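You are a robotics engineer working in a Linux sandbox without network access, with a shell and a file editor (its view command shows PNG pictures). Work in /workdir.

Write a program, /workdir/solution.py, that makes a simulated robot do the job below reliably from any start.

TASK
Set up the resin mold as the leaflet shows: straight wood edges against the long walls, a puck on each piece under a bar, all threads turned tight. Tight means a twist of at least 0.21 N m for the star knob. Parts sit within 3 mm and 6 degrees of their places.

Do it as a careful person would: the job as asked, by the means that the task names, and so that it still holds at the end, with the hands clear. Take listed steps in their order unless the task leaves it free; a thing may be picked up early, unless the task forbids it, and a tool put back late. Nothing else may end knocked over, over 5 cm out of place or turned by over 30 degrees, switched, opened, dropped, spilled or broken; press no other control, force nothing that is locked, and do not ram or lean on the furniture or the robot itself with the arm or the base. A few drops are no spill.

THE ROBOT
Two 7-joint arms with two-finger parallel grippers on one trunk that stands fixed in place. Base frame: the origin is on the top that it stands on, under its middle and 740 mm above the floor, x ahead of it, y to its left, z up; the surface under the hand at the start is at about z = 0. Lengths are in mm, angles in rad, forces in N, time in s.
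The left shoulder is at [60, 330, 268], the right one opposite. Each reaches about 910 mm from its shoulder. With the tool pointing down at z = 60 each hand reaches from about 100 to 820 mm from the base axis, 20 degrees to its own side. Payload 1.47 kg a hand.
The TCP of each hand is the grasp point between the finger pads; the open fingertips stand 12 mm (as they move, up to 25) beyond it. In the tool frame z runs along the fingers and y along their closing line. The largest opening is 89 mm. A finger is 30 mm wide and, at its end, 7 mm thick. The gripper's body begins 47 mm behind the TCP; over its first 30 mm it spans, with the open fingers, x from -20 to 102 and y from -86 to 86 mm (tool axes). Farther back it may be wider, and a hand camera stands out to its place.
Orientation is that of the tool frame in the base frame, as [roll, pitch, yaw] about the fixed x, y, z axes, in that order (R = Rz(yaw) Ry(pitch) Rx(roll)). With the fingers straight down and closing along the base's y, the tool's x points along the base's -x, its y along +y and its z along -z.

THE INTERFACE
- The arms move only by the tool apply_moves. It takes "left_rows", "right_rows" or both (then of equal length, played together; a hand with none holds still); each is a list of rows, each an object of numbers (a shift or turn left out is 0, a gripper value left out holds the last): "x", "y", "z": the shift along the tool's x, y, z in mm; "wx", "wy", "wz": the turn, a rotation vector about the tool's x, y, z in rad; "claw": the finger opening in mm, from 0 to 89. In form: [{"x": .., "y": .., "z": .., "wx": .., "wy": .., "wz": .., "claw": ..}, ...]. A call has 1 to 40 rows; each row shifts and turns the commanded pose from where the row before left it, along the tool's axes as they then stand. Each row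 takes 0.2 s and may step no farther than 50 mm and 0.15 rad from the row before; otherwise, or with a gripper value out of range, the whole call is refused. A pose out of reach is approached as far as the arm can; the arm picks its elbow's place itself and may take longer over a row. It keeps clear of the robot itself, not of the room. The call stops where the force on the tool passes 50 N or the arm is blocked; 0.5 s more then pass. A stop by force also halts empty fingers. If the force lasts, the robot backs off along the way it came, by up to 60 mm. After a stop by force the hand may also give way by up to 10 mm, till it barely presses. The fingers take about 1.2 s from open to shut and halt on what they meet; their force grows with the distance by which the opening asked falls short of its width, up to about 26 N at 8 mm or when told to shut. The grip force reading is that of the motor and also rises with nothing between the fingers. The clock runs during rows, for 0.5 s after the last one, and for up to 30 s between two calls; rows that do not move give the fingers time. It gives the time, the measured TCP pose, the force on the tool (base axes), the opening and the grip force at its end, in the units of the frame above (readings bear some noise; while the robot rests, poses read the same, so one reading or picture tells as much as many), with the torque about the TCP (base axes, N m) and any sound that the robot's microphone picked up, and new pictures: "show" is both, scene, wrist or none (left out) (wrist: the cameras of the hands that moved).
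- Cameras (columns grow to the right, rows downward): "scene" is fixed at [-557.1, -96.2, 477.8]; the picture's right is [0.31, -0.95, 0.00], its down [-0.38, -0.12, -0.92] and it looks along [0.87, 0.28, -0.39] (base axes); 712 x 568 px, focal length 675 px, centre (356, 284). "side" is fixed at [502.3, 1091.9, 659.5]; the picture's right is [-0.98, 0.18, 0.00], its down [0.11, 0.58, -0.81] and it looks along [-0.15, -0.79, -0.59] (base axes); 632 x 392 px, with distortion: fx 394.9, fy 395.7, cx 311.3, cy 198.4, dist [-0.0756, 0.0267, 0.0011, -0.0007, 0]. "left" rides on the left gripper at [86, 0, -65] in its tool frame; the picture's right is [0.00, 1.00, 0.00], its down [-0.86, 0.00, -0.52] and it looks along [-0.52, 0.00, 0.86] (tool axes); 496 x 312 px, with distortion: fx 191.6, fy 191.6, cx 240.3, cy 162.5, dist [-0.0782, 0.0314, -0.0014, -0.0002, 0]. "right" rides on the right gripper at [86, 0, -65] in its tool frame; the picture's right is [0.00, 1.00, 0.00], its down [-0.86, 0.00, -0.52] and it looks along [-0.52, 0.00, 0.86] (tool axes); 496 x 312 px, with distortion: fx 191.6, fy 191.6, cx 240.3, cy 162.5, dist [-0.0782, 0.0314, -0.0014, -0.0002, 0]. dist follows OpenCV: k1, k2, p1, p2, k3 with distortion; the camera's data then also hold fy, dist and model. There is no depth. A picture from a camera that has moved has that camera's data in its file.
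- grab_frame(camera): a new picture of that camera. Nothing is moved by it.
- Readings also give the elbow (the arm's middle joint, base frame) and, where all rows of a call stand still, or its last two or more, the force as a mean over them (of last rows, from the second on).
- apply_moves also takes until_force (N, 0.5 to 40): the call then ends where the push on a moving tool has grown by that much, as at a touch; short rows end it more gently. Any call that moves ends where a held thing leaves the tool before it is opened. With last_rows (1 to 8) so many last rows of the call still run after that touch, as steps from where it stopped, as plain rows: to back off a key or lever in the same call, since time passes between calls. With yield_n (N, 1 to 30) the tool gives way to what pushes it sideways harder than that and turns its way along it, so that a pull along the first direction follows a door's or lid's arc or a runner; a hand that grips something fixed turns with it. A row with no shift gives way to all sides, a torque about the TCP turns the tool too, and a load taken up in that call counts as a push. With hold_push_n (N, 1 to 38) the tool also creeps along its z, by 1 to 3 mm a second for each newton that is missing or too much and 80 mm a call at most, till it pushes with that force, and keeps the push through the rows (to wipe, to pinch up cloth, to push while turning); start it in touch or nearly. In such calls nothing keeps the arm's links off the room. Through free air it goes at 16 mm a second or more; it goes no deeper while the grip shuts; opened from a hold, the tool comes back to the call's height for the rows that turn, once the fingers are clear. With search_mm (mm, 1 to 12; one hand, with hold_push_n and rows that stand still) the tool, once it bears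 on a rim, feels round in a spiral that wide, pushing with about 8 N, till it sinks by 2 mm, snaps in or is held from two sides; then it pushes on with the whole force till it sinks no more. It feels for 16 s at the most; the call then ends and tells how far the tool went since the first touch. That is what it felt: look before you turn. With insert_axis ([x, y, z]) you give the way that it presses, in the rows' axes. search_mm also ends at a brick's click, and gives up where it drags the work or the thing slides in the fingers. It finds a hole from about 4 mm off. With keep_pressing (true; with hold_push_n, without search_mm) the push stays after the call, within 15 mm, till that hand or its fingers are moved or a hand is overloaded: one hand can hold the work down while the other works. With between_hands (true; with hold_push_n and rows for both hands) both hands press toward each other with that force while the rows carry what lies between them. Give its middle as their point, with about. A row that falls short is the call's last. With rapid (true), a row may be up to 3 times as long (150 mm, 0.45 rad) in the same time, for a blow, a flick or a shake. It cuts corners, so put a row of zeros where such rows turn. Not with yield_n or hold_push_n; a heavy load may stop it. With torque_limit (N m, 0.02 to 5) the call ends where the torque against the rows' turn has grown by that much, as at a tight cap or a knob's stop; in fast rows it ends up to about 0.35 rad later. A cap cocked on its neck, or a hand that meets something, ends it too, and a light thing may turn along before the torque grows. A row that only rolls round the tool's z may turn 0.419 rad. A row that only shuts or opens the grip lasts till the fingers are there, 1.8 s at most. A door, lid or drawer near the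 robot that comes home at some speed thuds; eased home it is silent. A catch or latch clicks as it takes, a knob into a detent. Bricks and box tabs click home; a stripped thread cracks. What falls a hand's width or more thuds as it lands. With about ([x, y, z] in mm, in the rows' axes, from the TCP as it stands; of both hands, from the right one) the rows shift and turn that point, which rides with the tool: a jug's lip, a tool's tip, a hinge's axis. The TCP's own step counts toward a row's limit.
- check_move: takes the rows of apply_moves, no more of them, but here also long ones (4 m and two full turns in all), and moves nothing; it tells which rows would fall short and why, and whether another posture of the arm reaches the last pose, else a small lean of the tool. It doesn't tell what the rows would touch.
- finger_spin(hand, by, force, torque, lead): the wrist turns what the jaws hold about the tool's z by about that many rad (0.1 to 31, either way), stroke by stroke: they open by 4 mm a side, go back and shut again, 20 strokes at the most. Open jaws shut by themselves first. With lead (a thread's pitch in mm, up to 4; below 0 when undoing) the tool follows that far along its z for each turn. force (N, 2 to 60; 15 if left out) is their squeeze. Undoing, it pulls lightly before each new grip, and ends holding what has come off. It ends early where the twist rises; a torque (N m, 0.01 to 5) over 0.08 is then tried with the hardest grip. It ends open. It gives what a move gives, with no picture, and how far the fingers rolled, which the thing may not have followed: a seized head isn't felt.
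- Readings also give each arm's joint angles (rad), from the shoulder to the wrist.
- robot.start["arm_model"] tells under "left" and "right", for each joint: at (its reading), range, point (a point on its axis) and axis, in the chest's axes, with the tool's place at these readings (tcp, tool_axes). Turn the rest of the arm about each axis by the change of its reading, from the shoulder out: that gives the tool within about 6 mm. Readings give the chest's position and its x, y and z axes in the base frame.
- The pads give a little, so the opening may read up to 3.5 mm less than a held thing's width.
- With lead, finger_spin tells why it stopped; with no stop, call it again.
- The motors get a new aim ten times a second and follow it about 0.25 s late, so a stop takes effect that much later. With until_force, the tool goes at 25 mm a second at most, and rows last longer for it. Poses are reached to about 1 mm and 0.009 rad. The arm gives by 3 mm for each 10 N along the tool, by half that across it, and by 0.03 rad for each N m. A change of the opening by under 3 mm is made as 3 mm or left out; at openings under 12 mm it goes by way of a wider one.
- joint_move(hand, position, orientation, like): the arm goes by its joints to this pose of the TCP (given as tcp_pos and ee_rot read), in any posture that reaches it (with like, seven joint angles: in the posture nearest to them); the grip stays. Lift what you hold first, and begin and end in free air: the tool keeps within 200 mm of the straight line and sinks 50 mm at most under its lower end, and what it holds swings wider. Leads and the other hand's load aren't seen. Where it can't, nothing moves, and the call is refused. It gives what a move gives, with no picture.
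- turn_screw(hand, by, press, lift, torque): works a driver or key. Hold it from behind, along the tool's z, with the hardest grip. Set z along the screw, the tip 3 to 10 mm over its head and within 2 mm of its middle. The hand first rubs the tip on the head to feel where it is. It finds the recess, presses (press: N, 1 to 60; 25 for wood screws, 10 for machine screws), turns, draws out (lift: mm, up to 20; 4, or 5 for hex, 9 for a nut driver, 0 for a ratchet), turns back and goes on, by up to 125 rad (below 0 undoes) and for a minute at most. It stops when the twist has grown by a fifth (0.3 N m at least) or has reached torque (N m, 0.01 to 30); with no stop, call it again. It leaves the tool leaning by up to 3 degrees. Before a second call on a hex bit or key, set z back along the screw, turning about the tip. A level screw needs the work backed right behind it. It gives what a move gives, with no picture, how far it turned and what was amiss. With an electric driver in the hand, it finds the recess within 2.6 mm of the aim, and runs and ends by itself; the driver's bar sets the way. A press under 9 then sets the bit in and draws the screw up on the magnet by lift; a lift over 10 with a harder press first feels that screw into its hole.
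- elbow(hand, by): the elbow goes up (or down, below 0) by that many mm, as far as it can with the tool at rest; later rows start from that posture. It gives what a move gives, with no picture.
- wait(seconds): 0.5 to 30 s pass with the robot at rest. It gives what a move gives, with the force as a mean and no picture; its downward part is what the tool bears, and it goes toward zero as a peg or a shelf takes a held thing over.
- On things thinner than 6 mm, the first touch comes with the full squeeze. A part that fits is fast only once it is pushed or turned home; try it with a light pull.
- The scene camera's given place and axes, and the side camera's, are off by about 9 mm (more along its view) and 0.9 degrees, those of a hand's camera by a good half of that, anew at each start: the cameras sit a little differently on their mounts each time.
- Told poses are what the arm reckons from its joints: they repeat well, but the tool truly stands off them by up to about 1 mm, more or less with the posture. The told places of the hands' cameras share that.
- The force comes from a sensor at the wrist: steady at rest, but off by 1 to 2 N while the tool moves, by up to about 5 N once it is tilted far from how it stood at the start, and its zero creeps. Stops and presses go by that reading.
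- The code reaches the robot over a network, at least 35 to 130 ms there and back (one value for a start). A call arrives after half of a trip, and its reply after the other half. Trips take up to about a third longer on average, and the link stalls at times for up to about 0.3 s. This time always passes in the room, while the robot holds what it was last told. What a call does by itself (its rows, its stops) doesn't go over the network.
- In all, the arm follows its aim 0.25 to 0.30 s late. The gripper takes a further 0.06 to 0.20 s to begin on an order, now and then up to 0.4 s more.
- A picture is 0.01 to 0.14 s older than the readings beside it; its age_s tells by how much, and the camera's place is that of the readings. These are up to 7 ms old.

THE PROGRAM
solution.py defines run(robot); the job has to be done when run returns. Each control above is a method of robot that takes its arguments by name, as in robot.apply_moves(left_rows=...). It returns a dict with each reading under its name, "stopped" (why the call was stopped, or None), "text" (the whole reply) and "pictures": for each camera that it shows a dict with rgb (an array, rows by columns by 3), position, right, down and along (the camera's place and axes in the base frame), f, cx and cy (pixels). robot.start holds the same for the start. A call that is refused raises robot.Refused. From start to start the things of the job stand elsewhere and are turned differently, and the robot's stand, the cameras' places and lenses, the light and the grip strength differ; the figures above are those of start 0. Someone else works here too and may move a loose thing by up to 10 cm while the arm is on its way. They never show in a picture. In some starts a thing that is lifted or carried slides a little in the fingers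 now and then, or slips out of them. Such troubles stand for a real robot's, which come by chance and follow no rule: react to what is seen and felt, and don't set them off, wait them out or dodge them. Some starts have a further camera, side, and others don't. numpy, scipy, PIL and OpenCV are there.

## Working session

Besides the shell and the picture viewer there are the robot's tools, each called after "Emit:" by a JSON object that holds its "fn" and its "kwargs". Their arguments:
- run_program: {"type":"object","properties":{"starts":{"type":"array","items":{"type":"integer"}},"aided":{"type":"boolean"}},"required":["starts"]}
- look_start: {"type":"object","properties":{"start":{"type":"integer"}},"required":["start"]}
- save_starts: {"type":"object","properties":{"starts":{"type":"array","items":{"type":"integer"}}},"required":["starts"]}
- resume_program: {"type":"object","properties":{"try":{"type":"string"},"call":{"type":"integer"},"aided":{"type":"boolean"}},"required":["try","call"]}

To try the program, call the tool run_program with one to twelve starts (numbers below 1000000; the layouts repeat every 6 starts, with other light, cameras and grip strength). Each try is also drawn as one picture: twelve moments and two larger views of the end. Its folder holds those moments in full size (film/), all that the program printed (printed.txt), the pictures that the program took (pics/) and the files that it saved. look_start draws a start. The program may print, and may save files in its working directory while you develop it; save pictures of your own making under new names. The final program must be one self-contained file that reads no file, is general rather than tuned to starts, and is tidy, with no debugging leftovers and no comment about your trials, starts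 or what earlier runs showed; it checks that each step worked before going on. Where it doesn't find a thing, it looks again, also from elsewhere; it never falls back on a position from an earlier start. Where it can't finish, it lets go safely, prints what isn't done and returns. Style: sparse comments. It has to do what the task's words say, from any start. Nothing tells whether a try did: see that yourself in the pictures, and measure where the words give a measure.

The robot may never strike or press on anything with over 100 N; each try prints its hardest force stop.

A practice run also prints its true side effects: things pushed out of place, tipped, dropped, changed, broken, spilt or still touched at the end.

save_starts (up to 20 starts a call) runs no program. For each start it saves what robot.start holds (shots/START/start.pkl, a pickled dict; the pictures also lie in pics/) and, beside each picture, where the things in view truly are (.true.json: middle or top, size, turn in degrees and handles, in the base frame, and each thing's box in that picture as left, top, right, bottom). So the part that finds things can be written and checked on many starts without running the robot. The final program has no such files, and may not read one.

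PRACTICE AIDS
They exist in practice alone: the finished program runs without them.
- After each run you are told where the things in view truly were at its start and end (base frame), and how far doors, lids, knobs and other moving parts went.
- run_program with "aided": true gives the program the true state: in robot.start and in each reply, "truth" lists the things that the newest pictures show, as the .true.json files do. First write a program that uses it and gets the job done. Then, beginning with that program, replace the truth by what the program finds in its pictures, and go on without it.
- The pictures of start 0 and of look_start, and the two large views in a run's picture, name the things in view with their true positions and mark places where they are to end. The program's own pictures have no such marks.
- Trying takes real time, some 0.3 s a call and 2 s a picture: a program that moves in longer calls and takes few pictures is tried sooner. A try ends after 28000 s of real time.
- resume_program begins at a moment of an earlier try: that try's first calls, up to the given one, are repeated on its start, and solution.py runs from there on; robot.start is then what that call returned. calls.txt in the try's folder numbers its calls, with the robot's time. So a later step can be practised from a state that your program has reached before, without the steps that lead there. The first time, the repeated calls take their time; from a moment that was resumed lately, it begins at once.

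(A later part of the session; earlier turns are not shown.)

```bash
cd /workdir && cat src/m3_vision.py
```

```text
# ---------------------------------------------------------------- pictures

class View:
    """A hand camera's picture, with its colours judged against the green table."""

    def __init__(self, picture, arm):
        axes = np.array([picture["right"], picture["down"], picture["along"]]).T
        self.told = frame(Rot.from_matrix(axes).as_matrix(), picture["position"])
        self.tool = self.told @ inv(CAMERA)
        self.hand, self.mount = arm.name, arm.mount
        self.lens = [picture[k] for k in ("f", "cx", "cy")] + list(picture["dist"][:4])
        self.rgb = np.float32(picture["rgb"])
        self.clear = self.past_fingers(arm.opening)
        smooth = cv2.GaussianBlur(self.rgb, (0, 0), 0.6) + 6
        r, g, b = np.moveaxis(smooth, -1, 0)
        table = (g > 1.05 * r) & (g > 1.08 * b) & (g > 60) & (r > 0.65 * g) & (b > 0.62 * g)
        if table.mean() > 0.04:
            arm.green = np.median(smooth[table], 0)
        self.colours = colour_masks(np.log(smooth / arm.green))

    @property
    def pose(self):
        return self.told @ twist(self.mount)

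    def project(self, P, pose=None):
        P = apply(inv(self.pose if pose is None else pose), P)
        f, cx, cy, k1, k2, p1, p2 = self.lens
        x, y = (np.clip(P[..., i] / np.maximum(P[..., 2], 1e-3), -5, 5) for i in (0, 1))
        r2 = x * x + y * y
        g = 1 + k1 * r2 + k2 * r2 * r2
        return np.stack([f * (x * g + 2 * p1 * x * y + p2 * (r2 + 2 * x * x)) + cx,
                         f * (y * g + 2 * p2 * x * y + p1 * (r2 + 2 * y * y)) + cy], -1)

    def past_fingers(self, opening):
        mask = np.ones(self.rgb.shape[:2], np.uint8)
        tip, y = reach_of_tips(opening), opening / 2
        for side in (1, -1):
            corners = [(x, side * (y + dy), tip + dz) for x in (-17, 17)
                       for dy, dz in ((-2, 2), (9, 2), (-2, -45), (32, -60))]
            u = self.project(np.array(corners), CAMERA @ twist(self.mount))
            cv2.fillConvexPoly(mask, cv2.convexHull(np.int32(u.round())), 0)
        mask[:2] = mask[-2:] = mask[:, :2] = mask[:, -2:] = 0
        return mask

    def silhouette(self, P):
        mask, P = 0 * self.clear, P[apply(inv(self.pose), P)[:, 2] > 20]
        if len(P):
            hull = np.int32(cv2.convexHull(np.float32(self.project(P))).round())
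            cv2.polylines(cv2.fillConvexPoly(mask, hull, 1), [hull], True, 1, 4)
        return mask

    def closeness(self, xy):
        """How well table places are seen: 1 from 300 mm right above."""
        eye = self.pose[:3, 3]
        return (300 * eye[2] / (norm(xy - eye[:2]) ** 2 + eye[2] ** 2)) ** 3

    def sees(self, P):
        return sample(self.clear, self.project(P), cv2.INTER_NEAREST) > 0

    def shows(self, colour, u):
        return sample(self.colours[colour] * self.clear, u, cv2.INTER_NEAREST)


def sample(image, u, how=cv2.INTER_LINEAR):
    flat = np.float32(u).reshape(-1, 2)
    padded = np.pad(flat, ((0, -len(flat) % 512 + 512), (0, 0))).reshape(-1, 512, 2)
    values = cv2.remap(image, padded, None, how).reshape(-1, *image.shape[2:])
    return values[:len(flat)].reshape(u.shape[:-1] + image.shape[2:])


def colour_masks(logs):
    red, light, blue = logs[..., 0] - logs[..., 1], logs[..., 1], logs[..., 2] - logs[..., 1]
    wood = (red > 0.16) & (red < 0.68) & (red - blue > 0.15)
    grey = (red > 0.09) & (red < 0.33) & (blue > 0.04) & (blue < 0.28)
    masks = {
        "green": (red > -0.17) & (red < 0.09) & (abs(blue) < 0.11) & (light > -0.7),
        "blue": (red < 0.03) & (blue > 0.24) & (blue - red > 0.29),
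        "red": red > 0.68,
        "tan": wood & (light - 3 * blue > -0.2),
        "brown": wood & (light - 3 * blue < 0.15),
        "white": grey & (light > -0.25),
        "shade": (red < 0) & (light < -0.42),
        "black": (grey & (light < -0.12)) | ((light < -0.95) & (abs(red - 0.1) < 0.22) & (abs(blue) < 0.25)),
    }
    masks["solid"] = ~masks["green"]
    return {name: np.uint8(mask) for name, mask in masks.items()}


# ---------------------------------------------------------------- fitting outlines

EDGES = ("top", "outline", "all")


def model_edges(kind, eye, edges, corners):
    """Points on the edges that show from the eye: places, outward normals, directions, and which are inner ones.

    edges is "outline", "top" for the upper part of that, or "all" to add the creases within it.
    """
    facing = ((eye[:2] - kind.points) * kind.normals).sum(1) > 0
    points, low, high = kind.points - kind.bevel * kind.normals, kind.foot + kind.bevel, kind.height - kind.bevel
    near, far, cap = (high, low, kind.height) if eye[2] > low else (low, high, 0)
    groups = [(points[~facing], kind.normals[~facing], near, False), (kind.bores, kind.bore_normals, cap, True),
              (points[facing], kind.normals[facing], far, False), (points[facing], kind.normals[facing], near, True)]
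    groups = [groups[2], groups[3][:3] + (False,)] if low < eye[2] < high else groups[:2 + EDGES.index(edges)]
    groups = [(lifted(p, z), lifted(n, 0), np.cross(lifted(n, 0), Z), np.full(len(p), inner))
              for p, n, z, inner in groups]
    normals = unit(np.roll(kind.outline, -1, 0) - kind.outline)[:, ::-1] * [1, -1]
    facing = ((eye[:2] - kind.outline) * normals).sum(1) > 0
    ends = facing != np.roll(facing, 1)
    outward = lifted(unit(normals + np.roll(normals, 1, 0))[ends], 0)
    for z in np.arange(low + 2, high - 1, 2) if corners else ():
        groups.append((lifted(kind.outline[ends], z), outward, 0 * outward + Z, ~ends[ends]))
    return map(np.concatenate, zip(*groups))


def edge_matches(view, kind, T, reach, edges):
    """Model points of the kind at pose T, the edges found near them, and the edges' normals."""
    P, N, along, inner = model_edges(kind, apply(inv(T), view.pose[:3, 3]), edges, not upright(T))
    u = view.project(apply(T, P))
    n = unit(view.project(apply(T, P + 0.1 * along)) - u)[:, ::-1] * [1, -1]
    n *= np.sign(((view.project(apply(T, P + 0.1 * N)) - u) * n).sum(1))[:, None]
    s = np.arange(-reach - 3, reach + 3.1, 0.5)
    line = u[:, None] + s[:, None] * n[:, None]
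    profile = sample(view.rgb, line)
    step = norm(profile[:, 4:] - profile[:, :-4])
    own = view.shows(kind.colour, line)
    outside = view.shows("green", line) if kind is BASE else sample(view.clear, line, cv2.INTER_NEAREST) > own
    valid = own[:, :-10] & (outside[:, 10:] | inner[:, None])
    score = step[:, 3:-3] * valid * np.exp(-0.5 * (s[5:-5] / reach) ** 2)
    peak = score.argmax(1)[:, None] + np.arange(7)
    strength = np.take_along_axis(step, peak, 1)
    weight = np.maximum(strength - 0.4 * strength.max(1, keepdims=True), 1e-6)
    offset = (weight * s[peak + 2]).sum(1) / weight.sum(1)
    good = (score.max(1) > 10) & (abs(strength.argmax(1) - 3) <= 1)
    return P[good], (u + offset[:, None] * n)[good], n[good]


def robust_fit(model, count, kinds, sigma, reaches, edges="outline"):
    """Fits x, with a prior about zero, so that the outlines lie on the pictures' edges.

    model(x) lists (view, camera pose, part pose). Returns x, its spread and the count of matching points.
    """
    x, sigma = np.zeros(count), np.asarray(sigma, float)
    for reach in reaches:
        matches = []
        for kind, (view, camera, T) in zip(kinds, model(x)):
            matches.append(edge_matches(view, kind, view.pose @ inv(camera) @ T, reach, edges))

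        def misfit(y):
            return np.concatenate([((view.project(apply(T, P), camera) - u) * n).sum(1)
                                   for (view, camera, T), (P, u, n) in zip(model(y), matches)])

        # Blur moves all edges of an outline in or out alike; that is fitted too.
        r0 = misfit(x)
        blur = 0.3 * np.repeat(np.eye(len(matches)), [len(m[0]) for m in matches], 0)
        J = np.c_[np.stack([(misfit(x + 1e-3 * d) - r0) * 1e3 for d in np.diag(sigma)], 1), blur]
        dx, prior = np.zeros((2, J.shape[1]))
        prior[:count] = x / np.maximum(sigma, 1e-9)
        for scale in np.geomspace(reach, max(0.4, reach / 5), 6):
            w = 1 / (1 + ((r0 + J @ dx) / scale) ** 2) ** 2
            H = (J.T * w) @ J + np.eye(len(dx))
            dx = -np.linalg.solve(H, (J.T * w) @ r0 + prior)
        x = x + dx[:count] * sigma
    return x, np.sqrt(np.diag(np.linalg.inv(H)))[:count] * sigma, int((abs(r0 + J @ dx) < 0.8).sum())


def fit_pose(views, kind, T, sigma, reaches, edges="outline", axes=None):
    """Refines the pose T; sigma says how far it may shift and turn along its own axes, or along those given.

    Returns the pose and the count of matching points.
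    """
    axes = T if axes is None else axes
    local, slack = inv(axes) @ T, np.full(3 * len(views), 0.5 * (len(views) > 1))

    def model(y):
        shifts = y[6:].reshape(-1, 3) if slack.any() else np.zeros((1, 3))
        return [(v, at(*shift) @ v.pose, axes @ twist(y[:6]) @ local) for v, shift in zip(views, shifts)]

    sigma = np.r_[sigma, slack[slack > 0]]
    x, _, count = robust_fit(model, len(sigma), [kind] * len(views), sigma, reaches, edges)
    return axes @ twist(x[:6]) @ local, count


def slide_pose(views, kind, T, reaches):
    """Refines where on the table a part lies."""
    axes = at(*apply(T, kind.centre), yaw_of(T))
    turn = 0.04 * bool(kind.ways or not upright(T))
    return fit_pose(views, kind, T, [3, 3, 0, 0, 0, turn], reaches, axes=axes)


def calibrate(views, base, arms):
    """Finds how each camera sits on its hand, and the base's pose, from the base's outline."""
    first = {arm.name: 3 + 6 * i for i, arm in enumerate(arms)}
    old = np.concatenate([np.zeros(3)] + [arm.mount for arm in arms])

    def model(y):
        T = base @ at(y[0], y[1], 0, y[2])
        return [(v, v.told @ twist((old + y)[first[v.hand]:][:6]), T) for v in views]

    sigma = [10, 10, 0.05] + [6, 6, 10, 0.012, 0.012, 0.012] * len(arms)
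    x = robust_fit(model, len(sigma), [BASE] * len(views), sigma, (12, 8, 4, 2, 2), "top")[0]
    for arm in arms:
        arm.mount[:] = (old + x)[first[arm.name]:][:6]
    return base @ at(x[0], x[1], 0, x[2])


def centre_on_fingers(views, arm):
    """Shifts a camera's mount sideways till the open fingers' inner edges lie evenly about the tool's middle."""
    across = OPEN / 2 + np.arange(-8, 8, 0.1)
    P = np.array([[[(-15, side * y, z) for y in across] for z in range(-18, 7, 2)] for side in (1, -1)])
    light = np.array([sample(v.rgb, v.project(apply(v.tool, P))).sum(-1) for v in views if v.hand == arm.name])
    edges = across[(light[..., :-10] - light[..., 10:]).argmax(-1)]
    log("fingers", arm.name, np.median(edges[:, 0] - edges[:, 1]) / 2)
    arm.mount[0] -= np.median(edges[:, 0] - edges[:, 1]) / 2


# ---------------------------------------------------------------- finding parts

WORTH = np.array([1, -1, -0.2])  # of the three votes on a ballot


def evidence(views, colour, cells, heights):
    """From -1 where the table shows through, to 1 where something of that colour fills the heights."""
    pro, contra = np.zeros((2,) + cells.shape[:-1])
    for view in views:
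        weight = view.closeness(cells)
        near = weight > 0.01
        u = np.stack([view.project(lifted(cells[near], z)) for z in heights])
        empty = view.shows("green", u).max(0) | view.shows("shade", u[-1])
        pro[near] += weight[near] * (view.shows(colour, u).min(0) > empty)
        contra[near] += weight[near] * empty
    return (pro - contra) / (pro + contra + 0.01)


def stencil(polygon, yaw, cell, border):
    half = int((norm(polygon).max() + border) / cell) + 3
    image = np.zeros((8 * half + 4,) * 2, np.uint8)
    cv2.fillPoly(image, [np.int32(((polygon @ rz(yaw)[:2, :2].T)[:, ::-1] / cell + half) * 4 + 2)], 1)
    outside = cv2.distanceTransform(1 - image, cv2.DIST_L2, 3) * cell / 4
    inner, ring = (cv2.resize(np.float32(m), (2 * half + 1,) * 2, interpolation=cv2.INTER_AREA)
                   for m in (image, (outside > cell / 2) & (outside < border)))
    return inner / inner.sum() - ring / ring.sum()


def best_matches(field, stencils):
    """The best score at each cell over the stencils' turns, and that turn."""
    best, turn = np.full(field.shape, -9, np.float32), np.zeros(field.shape)
    for yaw, kernel in stencils:
        score = cv2.filter2D(np.float32(field), -1, kernel, borderType=cv2.BORDER_CONSTANT)
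        turn[score > best] = yaw
        best = np.maximum(best, score)
    return best, turn


def detect(views, kind, region, taken, colour=None):
    """Lists (score, pose) of likely parts of the kind in a region of the table, the best first.

    taken(points) tells which places are filled by known things.
    """
    cell, colour = 5 if kind is BASE else 2, colour or kind.colour
    heights = np.linspace(kind.foot + 2, kind.height - 1, 3)
    coarse = grid(*region, 5)
    likely = (evidence(views, colour, coarse, heights[2:]) > 0) & ~taken(lifted(coarse, 1))
    span = 2 * np.pi / kind.ways if kind.ways else 1e-3
    stencils = [(a, stencil(kind.outline, a, cell, 3.5 * cell)) for a in np.arange(0, span, 1.6 * cell / kind.half[0])]
    found = []
    for box in ndimage.find_objects(ndimage.label(ndimage.binary_dilation(likely, iterations=4))[0]):
        if likely[box].sum() * 25 < 0.8 * kind.half.prod():
            continue
        cells = grid(coarse[box][0, 0], coarse[box][-1, -1], cell)
        field = np.where(taken(lifted(cells, 1)), -0.5, evidence(views, colour, cells, heights))
        best, turn = best_matches(field, stencils)
        while best.max() > 0.6:
            i = np.unravel_index(best.argmax(), best.shape)
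            found.append((float(best[i]), at(*cells[i], 0, turn[i])))
            best[kind.distance(apply(inv(found[-1][1]), lifted(cells, 1))) < kind.half[1]] = -9
    return sorted(found, key=lambda f: -f[0])


def shares(view, kind, T, colour=None):
    """The share of a part that is in view, and how much of that shows its own colour or the one given."""
    P = apply(T, lifted(kind.inside, kind.height if upright(T) else (kind.foot + kind.height) / 2))
    seen = view.sees(P)
    return seen.mean(), view.shows(colour or kind.colour, view.project(P)).sum() / max(seen.sum(), 1)


def borne_out(view, kind, T, count):
    """Whether the part shows at T. Where many edge points match, glare may hide some of its colour."""
    own, table = (shares(view, kind, T, colour)[1] for colour in (kind.colour, "green"))
    return own > 0.72 or (own > 0.35 and table < 0.1 and count > max(20, len(kind.points) / 4))


def right_way_round(views, kind, T):
    """T or its half turn, whichever has the notches where the pictures show them."""
    if kind.ways != 1 or not upright(T):
        return T
    vote = 0
    for view in views:
        top, gone, kept = (apply(T, lifted(P, kind.height)) for P in (kind.inside, kind.notches, -kind.notches))
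        both = view.sees(gone) & view.sees(kept)
        if both.any() and view.sees(top).any():
            colour = np.median(sample(view.rgb, view.project(top[view.sees(top)])), 0)
            odd = [norm(sample(view.rgb, view.project(P[both])) - colour).clip(0, 60).sum() for P in (gone, kept)]
            vote += view.closeness(T[:2, 3]) * (odd[0] - odd[1])
    return T if vote >= 0 else T @ at(yaw=np.pi)


def ballot(view, colour, table, known, spot):
    """Votes per pixel over the table: the colour, bare table, anything else.

    There are none where a known (colour, points) thing shows; the first of those lies beneath the others.
    """
    masks = [view.silhouette(P) for _, P in known]
    masks[0][cv2.erode(reduce(np.maximum, masks[1:]), np.ones((9, 9))) > 0] = 0
    explained = reduce(np.maximum, [mask & view.colours[shade] for mask, (shade, _) in zip(masks, known)])
    own, bare = view.colours[colour], view.colours["green"]
    votes = np.dstack([own, bare, 1 - (own | bare)]) * (view.clear & view.silhouette(table) > explained)[..., None]
    weight = min(norm(view.pose[:3, 3] - lifted(spot, 0)), 300) ** 2
    return view, cv2.GaussianBlur(np.float32(votes), (0, 0), 1.3), weight


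def tally(ballots, kind, R, C, count=None):
    """The votes within the outline of a part that is turned by each R, with its middle at each C."""
    P = (kind.skin[:count] - kind.centre) @ R.swapaxes(1, 2) + C[:, None]
    N = kind.facets[:count] @ R.swapaxes(1, 2)
    totals = []
    for view, votes, weight in ballots:
        ray = view.pose[:3, 3] - P
        area = weight * np.maximum(np.einsum("...i,...i", ray, N), 0) / norm(ray) ** 3
        totals.append((area[:, None] @ sample(votes, view.project(P)))[:, 0])
    return np.array(totals)


def votes_for(ballots, kind, T):
    """The votes within a part's outline, as shares of what it would get on average in full view."""
    votes = tally(ballots, kind, T[None, :3, :3], apply(T, kind.centre)[None])
    return votes.mean(0)[0] * 4 / norm(kind.facets).sum()


def climb(ballots, kind, R, C, reach, level):
    """Random search for the pose that gets most votes, from the given ones on. A level part only slides and yaws."""
    rng, origin = np.random.default_rng(0), C.mean(0)
    size = np.r_[kind.half, kind.height / 2]
    lever = np.sqrt(size @ size - size ** 2)
    for step in np.geomspace(reach, 0.6 if reach < 5 else 1.5, 10 if level else 16):
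        lowest = -(R[:, 2] @ (kind.skin - kind.centre).T).min(1)
        C[:, 2] = C[:, 2].clip(lowest, lowest + STUD_TOP)
        gain = tally(ballots, kind, R, C, 300 if step > 3 else 1200).sum(0) @ WORTH
        best = np.argsort(-gain * (1 - norm(C - origin) / 4000))[:6]
        pick, moves = np.resize(best, 48), rng.normal(size=(2, 48, 3)) * step * (np.arange(48) > 5)[:, None]
        if level:
            R, C = rz(moves[1, :, 2] / lever.max()) @ R[pick], C[pick] + moves[0] * (1 - Z)
        else:
            R, C = R[pick] @ Rot.from_rotvec(moves[1] / lever).as_matrix(), C[pick] + moves[0]
    return frame(R[0], C[0] - R[0] @ kind.centre)


def search(ballots, kind, places, level, favour):
    """Votes and poses of the best fits with their middle near one of the places, with some favour for upright ones."""
    rng, views, fits = np.random.default_rng(0), [b[0] for b in ballots], []
    for up in kind.sides:
        rest = kind.rest(up)
        R, C = rz(rng.uniform(0, 2 * np.pi, 400)) @ rest[:3, :3], rng.choice(places, 400)
        if level:
            C[:, 2] = apply(rest, kind.centre)[2]
        rough = climb(ballots, kind, R, C, 12, level)
        for turn in (0,) if kind.reversible else (0, np.pi):
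            R = rough[None, :3, :3] @ Rot.from_rotvec(turn * up).as_matrix()
            T = climb(ballots, kind, R, apply(rough, kind.centre)[None], 3, level)
            if level:
                T = slide_pose(views, kind, T, (3, 2, 2))[0]
            else:
                T = fit_pose(views, kind, T, [3, 3, 3, 0.1, 0.05, 0.05], (3, 2, 2), axes=T @ at(*kind.centre))[0]
            fits.append((votes_for(ballots, kind, T) @ WORTH * (1 + favour * upright(T)), T))
    log("rests", level, np.array([f[0] for f in fits]), np.array([f[1][2, 2] for f in fits]))
    return fits


def any_pose(ballots, kind, places, was_upright, propped):
    """The likeliest pose of a part that may lie on any side, or lean on something where propped(pose) holds."""
    favour = 0.06 if was_upright else 0.003 if kind.ways else 0.02
    flat_votes, flat = max(search(ballots, kind, places, True, favour), key=lambda f: f[0])
    leaning = [f for f in search(ballots, kind, places, False, favour) if propped(f[1])]
    votes, T = max(leaning, key=lambda f: f[0], default=(0, flat))
    ends = np.array([-X, X]) * kind.half[0] * bool(kind.ways) + kind.centre
    differs = abs(np.sort(apply(T, ends)[:, 2]) - np.sort(apply(flat, ends)[:, 2])).max() > 7
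    log("free", votes, flat_votes, differs)
    T = T if votes > flat_votes * (1.02 if differs else 1.12) else flat
    T = max((T @ turn for turn in kind.turns(True)), key=lambda S: S[2, 2] + 0.1 * S[2, 0])
    return T if kind.ways else T @ at(yaw=np.arctan2(T[2, 1], T[2, 0] + 1e-6))


def find_leaflet(views, base):
    """The pose of the leaflet's lower edge, with +y toward its back."""
    cells = grid(base[:2, 3] - 560, base[:2, 3] + 560, 5)
    field = evidence(views, "white", cells, [6])
    field[BASE.distance(apply(inv(base), lifted(cells, 1))) < 8] = -1
    local = lifted(grid((-260, -260), (261, 261), 5), 0)

    def kernel(yaw):
        x, y, _ = np.moveaxis(local @ rz(yaw), -1, 0)
        sheet, front = (abs(x) < 212) & (y > 0) & (y < 16), (abs(x) < 212) & (y < 0) & (y > -16)
        flanks = (abs(abs(x) - 228) < 14) & (abs(y - 4) < 12)
        return yaw, np.float32(sheet / sheet.sum() - 0.7 * front / front.sum() - 0.3 * flanks / flanks.sum())

    yaws = yaw_of(base) + np.add.outer([0, np.pi], np.arange(-0.5, 0.5, 0.02)).ravel()
    best, turn = best_matches(field, map(kernel, yaws))
    away = ((cells - base[:2, 3]) * np.stack([-np.sin(turn), np.cos(turn)], -1)).sum(-1)
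    best[(away < 70) | (away > 350)] = -9
    i = np.unravel_index(best.argmax(), best.shape)
    return at(*cells[i], 0, turn[i]) if best[i] > 1.1 else None
```

```bash
cd /workdir && cat src/m4_world.py
```

```text
# ---------------------------------------------------------------- obstacles

class Part:
    def __init__(self, kind, pose, sure=True):
        self.kind, self.pose, self.sure = kind, pose, sure
        self.slot = None  # its place on the mold, once it was let go there
        self.done = False
        self.misfits = 0
        self.pushed = []  # where it lay at each push, and which way that went


def headroom(P, room):
    """Distance to the room's wall and the shelf on it, for points that far from the wall."""
    return np.minimum(room, 0.86 * (570 + 0.6 * room - P[..., 2]))


class World:
    """What is known to be in the way. Until the leaflet is found, only the air over seen table is free."""
    LOW, HIGH, CELL = np.array([-500.0, -1100.0, 0.0]), np.array([1200.0, 1100.0, 330.0]), 10.0

    def __init__(self, shoulders):
        self.shoulders = shoulders
        self.parts, self.fixtures = [], []
        self.base = self.leaflet = self.wall = self.clutter = None
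        self.cells = grid(self.LOW[:2], self.HIGH[:2], self.CELL)
        self.bare = np.zeros(self.cells.shape[:2], bool)
        self.inset = np.zeros(self.cells.shape[:2])

    def map_table(self, views):
        """Marks where the table was seen bare, and how far each cell lies inside its outline."""
        self.bare = np.any([v.shows("green", v.project(lifted(self.cells, 0))) for v in views], 0)
        wide = ndimage.binary_opening(self.bare, np.ones((4, 4)))
        labels = ndimage.label(ndimage.binary_dilation(wide, iterations=3))[0]
        sizes = np.bincount(labels.ravel())
        seen = wide & (sizes[labels] > 0.2 * sizes[1:].max(initial=1))
        feet = [s[:2] + circle(64) for s in self.shoulders]
        if self.leaflet is None:
            feet += [view.tool[:2, 3] + circle(130) for view in views[:2]]
        hull = cv2.convexHull(np.float32(np.vstack([self.cells[seen], *feet])))[:, 0]
        sides = np.roll(hull, -1, 0) - hull
        normals = unit(sides)[:, ::-1] * [1, -1]
        self.inset = ((hull * normals).sum(1) - self.cells @ normals.T).min(-1)
        if self.leaflet is not None:
            back = normals[np.argmax(norm(sides) * (normals @ self.leaflet[:2, 1] > 0.85))]
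            self.wall = np.r_[back, (hull @ back).max()]

    def map_clutter(self, views):
        """Whatever stands on the table unexplained is an obstacle as high as it hides the table."""
        ground = lifted(self.cells, 1)
        known = np.min([self.stand_distance(ground), self.leaflet_distance(ground) - 8, self.kit_distance(ground)], 0)
        i, j = np.nonzero(~self.bare & (self.inset > 0) & (known > 14))
        heights = np.arange(0, self.HIGH[2], self.CELL)
        P = np.stack([lifted(self.cells[i, j], z + 5) for z in heights], 1)
        # Nothing tall can stand where the shoulders swing.
        tallest = np.min([1.6 * norm(P[..., :2] - s[:2]) for s in self.shoulders], 0).clip(max=260)
        hidden = ~np.any([v.shows("green", v.project(P)) for v in views], 0) & (heights < tallest)
        filled = np.zeros(self.bare.shape + heights.shape, bool)
        filled[i, j] = np.cumprod(hidden, 1)
        self.clutter = ndimage.distance_transform_edt(~filled, self.CELL) - 9

    def map_fixtures(self):
        """Lists the points on each thing that is no part of the kit."""
        P = grid(self.LOW, self.HIGH, self.CELL)
        filled = np.min([self.stand_distance(P), self.leaflet_distance(P), self.clutter + 6], 0) < 5
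        labels, count = ndimage.label(filled)
        labels[ndimage.binary_erosion(filled)] = 0
        self.fixtures = [("solid", P[labels == i + 1]) for i in range(count)]

    def lookouts(self, spot):
        """Places all over the table within reach, the nearest to the spot first."""
        cells = self.cells[::12, ::12][self.inset[::12, ::12] > 40]
        cells = cells[np.min([norm(cells - s[:2]) for s in self.shoulders], 0) < 850]
        return sorted(cells, key=lambda c: norm(c - spot))

    def move_base(self, pose):
        for part in self.parts:
            if part.slot is not None:
                part.pose = pose @ twist(between(self.base, part.pose))
        self.base = pose

    def stand_distance(self, P):
        d = [post_distance(P, -5, 0, 18, 1000), post_distance(P, 0, 0, 47, 105),
             box_distance(P - [-20, 0, 78], (92, 29), 29)]
        for x, y, _ in self.shoulders:
            d += [post_distance(P, x, y, 47, 200), post_distance(P, x, y, 64, 12),
                  box_distance(P - [x - 60, y, 0], (40, 28), 60)]
        return np.min(d, 0)

    def body_distance(self, P):
        """Distance to the zones about the stand that the robot keeps its hands out of."""
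        d = [post_distance(P, -5, 0, 19, 1000), post_distance(P, 0, 0, 56, 65)]
        for x, y, _ in self.shoulders:
            d += [post_distance(P, x, y, 66, 330), post_distance(P, x + 19, y, 0, 85) - 66]
        return np.min(d, 0)

    def leaflet_distance(self, P):
        P = apply(inv(self.leaflet), P)
        face = P[..., 2] * np.cos(1.08) - P[..., 1] * np.sin(1.08)
        return np.maximum(box_distance(P - [0, 130, 0], (216, 132), 275), face - 3) - P[..., 2].clip(0, 150) / 15

    def kit_distance(self, P, skip=()):
        local = apply(inv(self.base), P)
        return np.min([BASE.distance(local), post_distance(abs(local), *STUDS[-1], 3, STUD_TOP)]
                      + [p.kind.distance(apply(inv(p.pose), P)) for p in self.parts if p not in skip], 0)

    def tallest(self):
        return max([STUD_TOP + 6] + [p.kind.span(p.pose)[1] for p in self.parts if p.slot is None])

    def taken(self, P):
        near = np.min([self.stand_distance(P), self.leaflet_distance(P), self.kit_distance(P)], 0)
        return (near < 1.5) | (self.lookup(self.inset, P, 0) <= 0)

    def ballots(self, views, part, spot):
        known = [(p.kind.colour, apply(p.pose, p.kind.skin)) for p in (Part(BASE, self.base), *self.parts)
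                 if p.sure and p is not part]
        table = lifted(self.cells[self.inset > 0], 0)
        return [ballot(view, part.kind.colour, table, known + self.fixtures, spot) for view in views]

    def clearance(self, part, T):
        return self.distance(apply(T, part.kind.skin), (part,)).min()

    def traces(self, ballots, spot):
        """Free places about a spot that have the votes of the ballots, the lowest first."""
        cells = grid(spot - 200, spot + 200, 7).reshape(-1, 2)
        P = np.concatenate([lifted(cells, z) for z in (6, 16, 30, 46, 62, 72)])
        votes = np.array([sample(votes, view.project(P)) for view, votes, _ in ballots])
        P = P[(votes.sum(0) @ (1, -3, -0.7) > 0.5) & (self.lookup(self.inset, P, 0) > 0)]
        doubtful = [p for p in self.parts if not p.sure]
        return P[np.min([self.stand_distance(P), self.leaflet_distance(P), self.kit_distance(P, doubtful)], 0) > 0]

    def lookup(self, field, P, outside):
        index = ((P - self.LOW) / self.CELL).reshape(-1, 3).T[:field.ndim]
        return ndimage.map_coordinates(field, index, order=1, cval=outside).reshape(P.shape[:-1])

    def distance(self, P, skip=()):
        """Distance of points to all that stands on or behind the table."""
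        # No arm is to reach round the back of the mast.
        stand = np.minimum(self.stand_distance(P), beyond(P[..., 0] + 5, abs(P[..., 1]) - 18, 150 - P[..., 2]))
        if self.clutter is None:
            own = np.max([190 - norm(P[..., :2] - s[:2]) for s in self.shoulders], 0)
            air = np.minimum(P[..., 2] - 280, headroom(P, self.lookup(self.inset, P, 0)))
            return np.minimum(stand, np.maximum(air, 2 * own))
        d = np.min([stand, headroom(P, self.wall[2] - P[..., :2] @ self.wall[:2]),
                    self.leaflet_distance(P), self.lookup(self.clutter, P, 999)], 0)
        low = P[..., 2] < self.tallest() + 95
        d[low] = np.minimum(d[low], self.kit_distance(P[low], skip))
        return d
```

```bash
cd /workdir && cat src/m5_arm.py
```

```text
# ---------------------------------------------------------------- arms

AXES = ("x", "y", "z", "wx", "wy", "wz")
SWEEP = np.array([1, 1, 0.7, 0.7, 0.5, 0.5, 0.2])  # how far each joint moves the arm
HOVER = 105.0  # height of a carried part's underside, and of empty fingertips
BARRED = 999.0  # cost of a posture that is not to be tried again


def tool_pose(p, yaw, tilt=0.0):
    """Fingers down, the camera toward yaw and raised by tilt."""
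    return frame(rz(yaw) @ DOWN @ ry(tilt), p)


class Arm:
    def __init__(self, robot, name):
        self.robot, self.name = robot, name
        self.chain = Chain(robot.start, name)
        self.mount = np.zeros(6)
        self.bias = np.zeros(3)  # of the read position, against that told with pictures
        self.green = np.array([115.0, 140.0, 112.0])
        self.world = self.other = self.held = self.in_hand = self.grip = None
        self.shunned = []  # postures that led to trouble
        self.read(robot.start)

    def read(self, reply, expected=None):
        """Takes in the readings. The aim is an estimate of the commanded pose, from which rows count."""
        self.q = np.array(reply[f"{self.name}_joint angles"])
        self.pose = frame(Rot.from_euler("xyz", reply[f"{self.name}_ee_rot"]).as_matrix(),
                          reply[f"{self.name}_tcp_pos"] - self.bias)
        miss = np.zeros(6) if expected is None else between(self.pose, expected)
        self.aim = self.pose @ twist(miss / 2 * (norm(miss[:3]) < 3))
        self.opening = float(np.clip(reply[f"{self.name}_gripper_width"], 0, OPEN))
        if self.held and (self.opening < self.grip - 5 or "left the tool" in str(reply["stopped"])):
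            part, self.held = self.held, None
            # Now it may lie on any side.
            part.pose, part.sure = at(*self.pose[:2, 3]) @ part.kind.rest(-Z), False
            raise Trouble(f"the {part.kind.name} slipped out")
        return reply

    # Planning

    def hand_gap(self, T, opening, skip=()):
        balls = hand_balls(opening)
        P = apply(T, balls[:, :3])
        return (np.minimum(self.world.distance(P, skip), self.world.body_distance(P)) - balls[:, 3]).min()

    def outer_balls(self, wide=False):
        opening = OPEN if wide and not self.held else self.opening
        balls = hand_balls(opening)
        balls = np.r_[balls[balls[:, 3] > 9], [(0, s * (opening / 2 + 4), z, 16) for s in (1, -1) for z in (8, -15)]]
        if self.held is None:
            return balls
        kind = self.held.kind
        r = max(kind.half[1], kind.height / 2) * 1.15
        x = np.linspace(-1, 1, 1 + int(kind.half[0] / 12)) * max(kind.half[0] - r / 2, 0) * bool(kind.ways)
        P = apply(self.in_hand, np.c_[x, 0 * x, 0 * x + kind.height / 2])
        return np.r_[balls, np.c_[P, 0 * x + r]]

    def gaps(self, Q, hand=False, other=False):
        """Clearances of the arm's links in each posture; on request also of the hand, and from the other arm."""
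        balls = self.outer_balls()
        C, r = self.chain.balls(Q, balls)
        link = np.r_[self.chain.link, np.full(len(balls), 6)]
        free = (link > 0) & (hand | (link < 6))
        world = np.minimum(self.world.distance(C[:, free], (self.held,)), C[:, free, 2]) - r[free]
        gaps = [np.where(mine, world, 999) for mine in (link[free] < 6, link[free] == 6)]
        if hand:
            gaps.append(self.world.body_distance(C[:, link == 6]) - r[link == 6] + 12)
        for near, far in ((link < 2, link > 4), (link == 3, link > 5)):
            gaps.append(ball_gaps(C[:, far], r[far], C[:, near], r[near]))
        if other:
            gaps.append(ball_gaps(C, r, *self.other.chain.balls(self.other.q[None], self.other.outer_balls())))
        return np.stack([gap.min(1) for gap in gaps], 1)

    def gap(self, Q, hand=False, other=False):
        return self.gaps(Q, hand, other).min(1)

    def apart(self, Q, others):
        """For each posture of the other arm, its least clearance from this arm in the postures Q."""
        C, r = self.chain.balls(Q, self.outer_balls(True))
        D, s = self.other.chain.balls(others, self.other.outer_balls())
        return np.array([ball_gaps(C, r, d[None], s).min() for d in D])

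    def parks(self):
        """Free postures with the hand drawn in high, in the sector where the arm is now."""
        turns = np.arange(-2.6, 1.5, 0.25)
        Q = np.array([[self.chain.folded(radius, 325) + [turn, 0, 0, 0, 0, 0, np.clip(self.q[6], -1.5, 1.5)]
                       for radius in (230, 320)] for turn in turns])
        free = self.gap(Q.reshape(-1, 7), True).reshape(-1, 2) > 25
        sectors = ndimage.label(free.any(1))[0]
        x, y, _ = self.pose[:3, 3] - self.chain.shoulder
        own = sectors[np.argmin(abs(turns - self.chain.sign[0] * np.arctan2(y, x)) + 9 * (sectors == 0))]
        return Q[free & (sectors == own)[:, None]]

    def strain(self, Q):
        """Cost of postures that are cramped, near a singularity or far from the present one."""
        weakest = np.linalg.svd(self.chain.jacobian(Q)[0], compute_uv=False)[:, -1]
        sag = self.chain.shoulder[2] + 297 - self.chain.frames(Q)[1][:, 2]
        return (3 * np.maximum(0, 0.6 - self.chain.slack(Q)) + 8 * np.maximum(0, 0.3 - weakest) + sag / 150
                + 0.3 * Q[:, 2] ** 2 + 2 * (Q[:, 5] < 0) + 5 * np.maximum(0, Q[:, 5] - 1.9)
                + 0.1 * norm(Q - self.q) + self.dread(Q))

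    def intrusion(self, Q):
        """Cost of postures that leave the other arm little room to wait in; infinite where they leave none."""
        if norm(self.chain.frames(Q[-1])[3][:2] - self.other.chain.shoulder[:2]) > 480:
            return 0
        apart = self.apart(Q, self.other.parks()).max(initial=0)
        return crowding(apart) if apart > 20 else np.inf

    def dread(self, Q):
        """Cost of postures like those that led to trouble, and of others that put the hand in the same way."""
        cost, (p, R) = 0, self.chain.frames(Q)[3:]
        for q in self.shunned:
            T = self.chain.pose(q)
            alike = np.exp(-(norm(p - T[:3, 3]) / 50) ** 2 - 5 * ((R - T[:3, :3]) ** 2).sum((1, 2)))
            cost += np.where(norm(Q - q) < 0.3, BARRED, 3 * np.exp(-2 * norm(Q - q) ** 2) + 1.5 * alike)
        return cost

    def trace(self, Q, poses):
        """The postures along straight moves through the poses, and the least clearance on the way."""
        track = [Q]
        for A, B in zip(poses, poses[1:]):
            v = between(A, B)
            for t in np.linspace(0, 1, 2 + int(norm(v[:3]) / 35 + norm(v[3:]) / 0.3))[1:]:
                track.append(self.chain.follow(track[-1], A @ twist(v * t)))
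        track = np.array(track)
        gap = self.gap(track.reshape(-1, 7)).reshape(len(track), -1).min(0)
        jump = abs(np.diff(track, axis=0, prepend=Q[None])).max((0, 2))
        smooth = (self.chain.slack(track).min(0) > 0.2) & (jump < 0.45)
        arrived = norm(self.chain.frames(track[-1])[3] - poses[-1][:3, 3]) < 1
        return track, np.where(smooth & arrived, gap, -99)

    def station(self, poses, other=False):
        """The cost and track of the best posture at poses[0] for going on through the rest; infinite for none."""
        Q = self.chain.postures(poses[0])
        Q = Q[self.chain.frames(Q)[1][:, 2] > 250]
        if not len(Q) or not len(self.chain.postures(poses[-1], 40)):
            return np.inf, None
        gap = self.gap(Q, other=other)
        cost = self.strain(Q) + crowding(gap)
        Q = Q[np.argsort(np.where(gap > 10, cost, np.inf))[:(gap > 10).sum()][:48:4]]
        if not len(Q):
            return np.inf, None
        track, gap = self.trace(Q, poses)
        cost = np.where(gap > 10, self.strain(Q) + crowding(gap), np.inf)
        return (cost.min(), track[:, cost.argmin()]) if cost.min() < BARRED else (np.inf, None)

    def route(self, goal):
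        """Postures to pass through on the way to the goal, or None."""
        ends = np.array([self.q, goal])
        floor = self.gaps(ends, True, True) - 3
        tips, axes = self.chain.frames(ends)[3:]
        lowest, highest = min(*tips[:, 2], 140) - 30, max(*tips[:, 2], 400) + 60
        most_tilt, most_bend = max(axes[:, 2, 2].max() + 0.3, -0.4 if self.held else 0.5), max(*ends[:, 5], 1.9) + 0.2

        def free(Q):
            margin = (floor + 50 * norm((Q[:, None] - ends) * SWEEP)[..., None]).min(1).clip(max=15)
            p, R = self.chain.frames(Q)[3:]
            return ((self.gaps(Q, True, True) > margin).all(1) & (self.chain.slack(Q) > 0.1) & (Q[:, 5] < most_bend)
                    & (R[:, 2, 2] < most_tilt) & (p[:, 2] > lowest) & (p[:, 2] < highest))

        def passable(a, b):
            Q = np.linspace(a, b, 3 + int(26 * abs(b - a) @ SWEEP))
            p = self.chain.frames(Q)[3]
            straight = norm(p - np.linspace(p[0], p[-1], len(p))).max() < 150
            return straight and p[:, 2].min() > min(p[0, 2], p[-1, 2]) - 35 and free(Q[1:-1]).all()

        if passable(*ends):
            return [goal]
        seeds = [ends]
        for _ in range(5):
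            seeds.append(np.array([self.chain.follow(q, at(z=50) @ self.chain.pose(q)) for q in seeds[-1]]))
        seeds = np.array(seeds)
        near = np.r_[seeds[1:].reshape(-1, 7), self.samples(seeds, 100, 0.2, np.random.default_rng(0))]
        near = near[free(near)]
        return (shortest(np.r_[ends, near], passable, 60)
                or shortest(np.r_[ends, self.explore(seeds, free)], passable, 900))

    def samples(self, seeds, count, noise, rng):
        """Postures between those near the start and near the goal, and drawn-in ones."""
        t = rng.uniform(-0.1, 1.1, (count, 7)) * 0.4 + rng.uniform(0, 0.6, (count, 1))
        a, b = (seeds[rng.integers(len(seeds), size=count), k] for k in (0, 1))
        Q = a + t * (b - a)
        for q in Q[::3]:
            heading = q[0] + q[2] * np.cos(q[1])
            q[:6] = heading, *self.chain.folded(*rng.uniform((200, 260), (420, 400)))[1:6]
        return Q + rng.normal(size=(count, 7)) * rng.uniform(0, noise, (count, 1))

    def explore(self, seeds, free):
        """Grows a tree from each end, and returns the postures along the branches where they meet."""
        rng = np.random.default_rng(1)
        trees = [([q], [0]) for q in seeds[0]]

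        def grow(nodes, parents, targets):
            known = np.array(nodes)
            gap = norm((targets[:, None] - known) * SWEEP)
            start, length = gap.argmin(1), gap.min(1)
            t = np.minimum(1, np.arange(1, 15) * 0.04 / (length[:, None] + 1e-9))
            Q = known[start, None] + t[..., None] * (targets - known[start])[:, None]
            steps = np.cumprod(free(Q.reshape(-1, 7)).reshape(t.shape), 1).sum(1)
            moved = np.nonzero(steps > 1)[0]
            nodes += list(Q[moved, steps[moved] - 1])
            parents += list(start[moved])
            return len(known) + np.arange(len(moved)), moved, t[moved, steps[moved] - 1] == 1

        for turn in range(160):
            own, other = trees[turn % 2], trees[1 - turn % 2]
            fresh = grow(*own, self.samples(seeds, 20, 0.3 + turn / 40, rng))[0]
            for _ in range(4):
                if not len(fresh):
                    break
                tips, moved, met = grow(*other, np.array(own[0])[fresh])
                fresh = fresh[moved]
                if met.any():
                    way = []
                    for (nodes, parents), i in ((own, fresh[met][0]), (other, tips[met][0])):
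                        while i:
                            way += list(np.linspace(nodes[i], nodes[parents[i]], 2, endpoint=False))
                            i = parents[i]
                    return np.array(way)
        return np.zeros((0, 7))

    # Moving

    @contextmanager
    def at_risk(self, q):
        """The posture is shunned from now on, unless the block ends well."""
        self.shunned.append(q)
        yield
        self.shunned.pop()

    def call(self, control, **arguments):
        try:
            return getattr(self.robot, control)(**arguments)
        except self.robot.Refused as error:
            raise Trouble(f"{control} was refused: {error}") from error

    def rows(self, rows, **options):
        reply = self.call("apply_moves", **{f"{self.name}_rows": rows}, **options)
        expected = reduce(np.matmul, [twist([row.get(k, 0) for k in AXES]) for row in rows], self.aim)
        self.read(reply, None if reply["stopped"] else expected)
        return reply

    def steps(self, poses, size):
        rows = []
        for A, B, step in zip((self.aim, *poses), poses, np.broadcast_to(size, len(poses))):
            v = between(A, B)
            count = max(1, int(np.ceil(max(norm(v[:3]) / step, norm(v[3:]) / 0.12))))
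            v /= count
            rows += [dict(zip(AXES, [*Rot.from_rotvec(-i * v[3:]).apply(v[:3]).tolist(), *v[3:].tolist()]))
                     for i in range(count)]
        return rows

    def reaches(self, *poses):
        return "fall short" not in self.call("check_move", **{f"{self.name}_rows": self.steps(poses, 20)})["text"]

    def move(self, *poses, size=25.0, **options):
        """Goes straight through the poses, in steps of the given sizes; returns why it stopped early, or None."""
        rows = self.steps(poses, size)
        for i in range(0, len(rows), 40):
            stopped = self.rows(rows[i:i + 40], **options)["stopped"]
            if stopped:
                return stopped
        return None

    def glide(self, *poses, size=25.0, **options):
        stopped = self.move(*poses, size=size, **options)
        if stopped or norm(between(self.pose, poses[-1])[:3]) > 4:
            raise Trouble(f"the {self.name} arm did not arrive: {stopped}")

    def rise(self):
        missing = self.world.tallest() + 20 - (self.aim @ at(z=reach_of_tips(self.opening)))[2, 3]
        if missing > 5:
            self.glide(raised(self.aim, min(10, missing / 2)), raised(self.aim, missing), size=(5, 15))

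    def claw(self, opening):
        self.rows([{"claw": float(opening)}, {}])

    def travel(self, goal):
        if (goal == self.q).all():
            return
        with self.at_risk(goal):
            for _ in range(3):
                for q in self.route(goal) or ():
                    self.swing(q)
                    if abs(self.q - q).max() > 0.35:
                        break
                if norm(between(self.pose, self.chain.pose(goal)) * [1, 1, 1, 100, 100, 100]) < 5:
                    return
            raise Trouble(f"the {self.name} arm finds no free way")

    def swing(self, q, splits=2):
        """A joint move. Close to the robot itself those are refused; there the hand goes in short straight moves."""
        T = self.chain.pose(q)
        try:
            reply = self.robot.joint_move(hand=self.name, position=T[:3, 3].tolist(), like=q.tolist(),
                                          orientation=Rot.from_matrix(T[:3, :3]).as_euler("xyz").tolist())
        except self.robot.Refused as error:
            if splits:
                self.swing((self.q + q) / 2, splits - 1)
                self.swing(q, splits - 1)
            elif self.trace(self.q[None], [self.aim, T])[1][0] > 8 and self.reaches(T):
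                self.glide(T)
            else:
                raise Trouble(f"the {self.name} arm cannot go on: {error}") from error
            return
        if self.read(reply)["stopped"]:
            raise Trouble(f"the {self.name} arm was stopped: {reply['stopped']}")

    def look(self):
        view = View(self.rows([{}], show="wrist")["pictures"][self.name], self)
        self.bias += 0.3 * (self.pose - view.tool)[:3, 3]
        return view


def crowding(gap):
    return (np.maximum(0, 50 - gap) / 20) ** 2


def shortest(Q, passable, budget):
    """The shortest way from Q[0] to Q[1] over the other postures; only promising steps are checked."""
    length = norm((Q[:, None] - Q) * SWEEP)
    length = 0.3 + length + 0.15 * length ** 2
    checked = {}
    while len(checked) < budget:
        parent = dijkstra(length, indices=0, return_predecessors=True)[1]
        if parent[1] < 0:
            break
        path = [1]
        while path[0]:
            path.insert(0, parent[path[0]])
        for i, j in zip(path, path[1:]):
            if (i, j) not in checked:
                checked[i, j] = passable(Q[i], Q[j])
            if not checked[i, j]:
                length[i, j] = length[j, i] = 0
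                break
        else:
            return list(Q[path[1:]])
    return None
```

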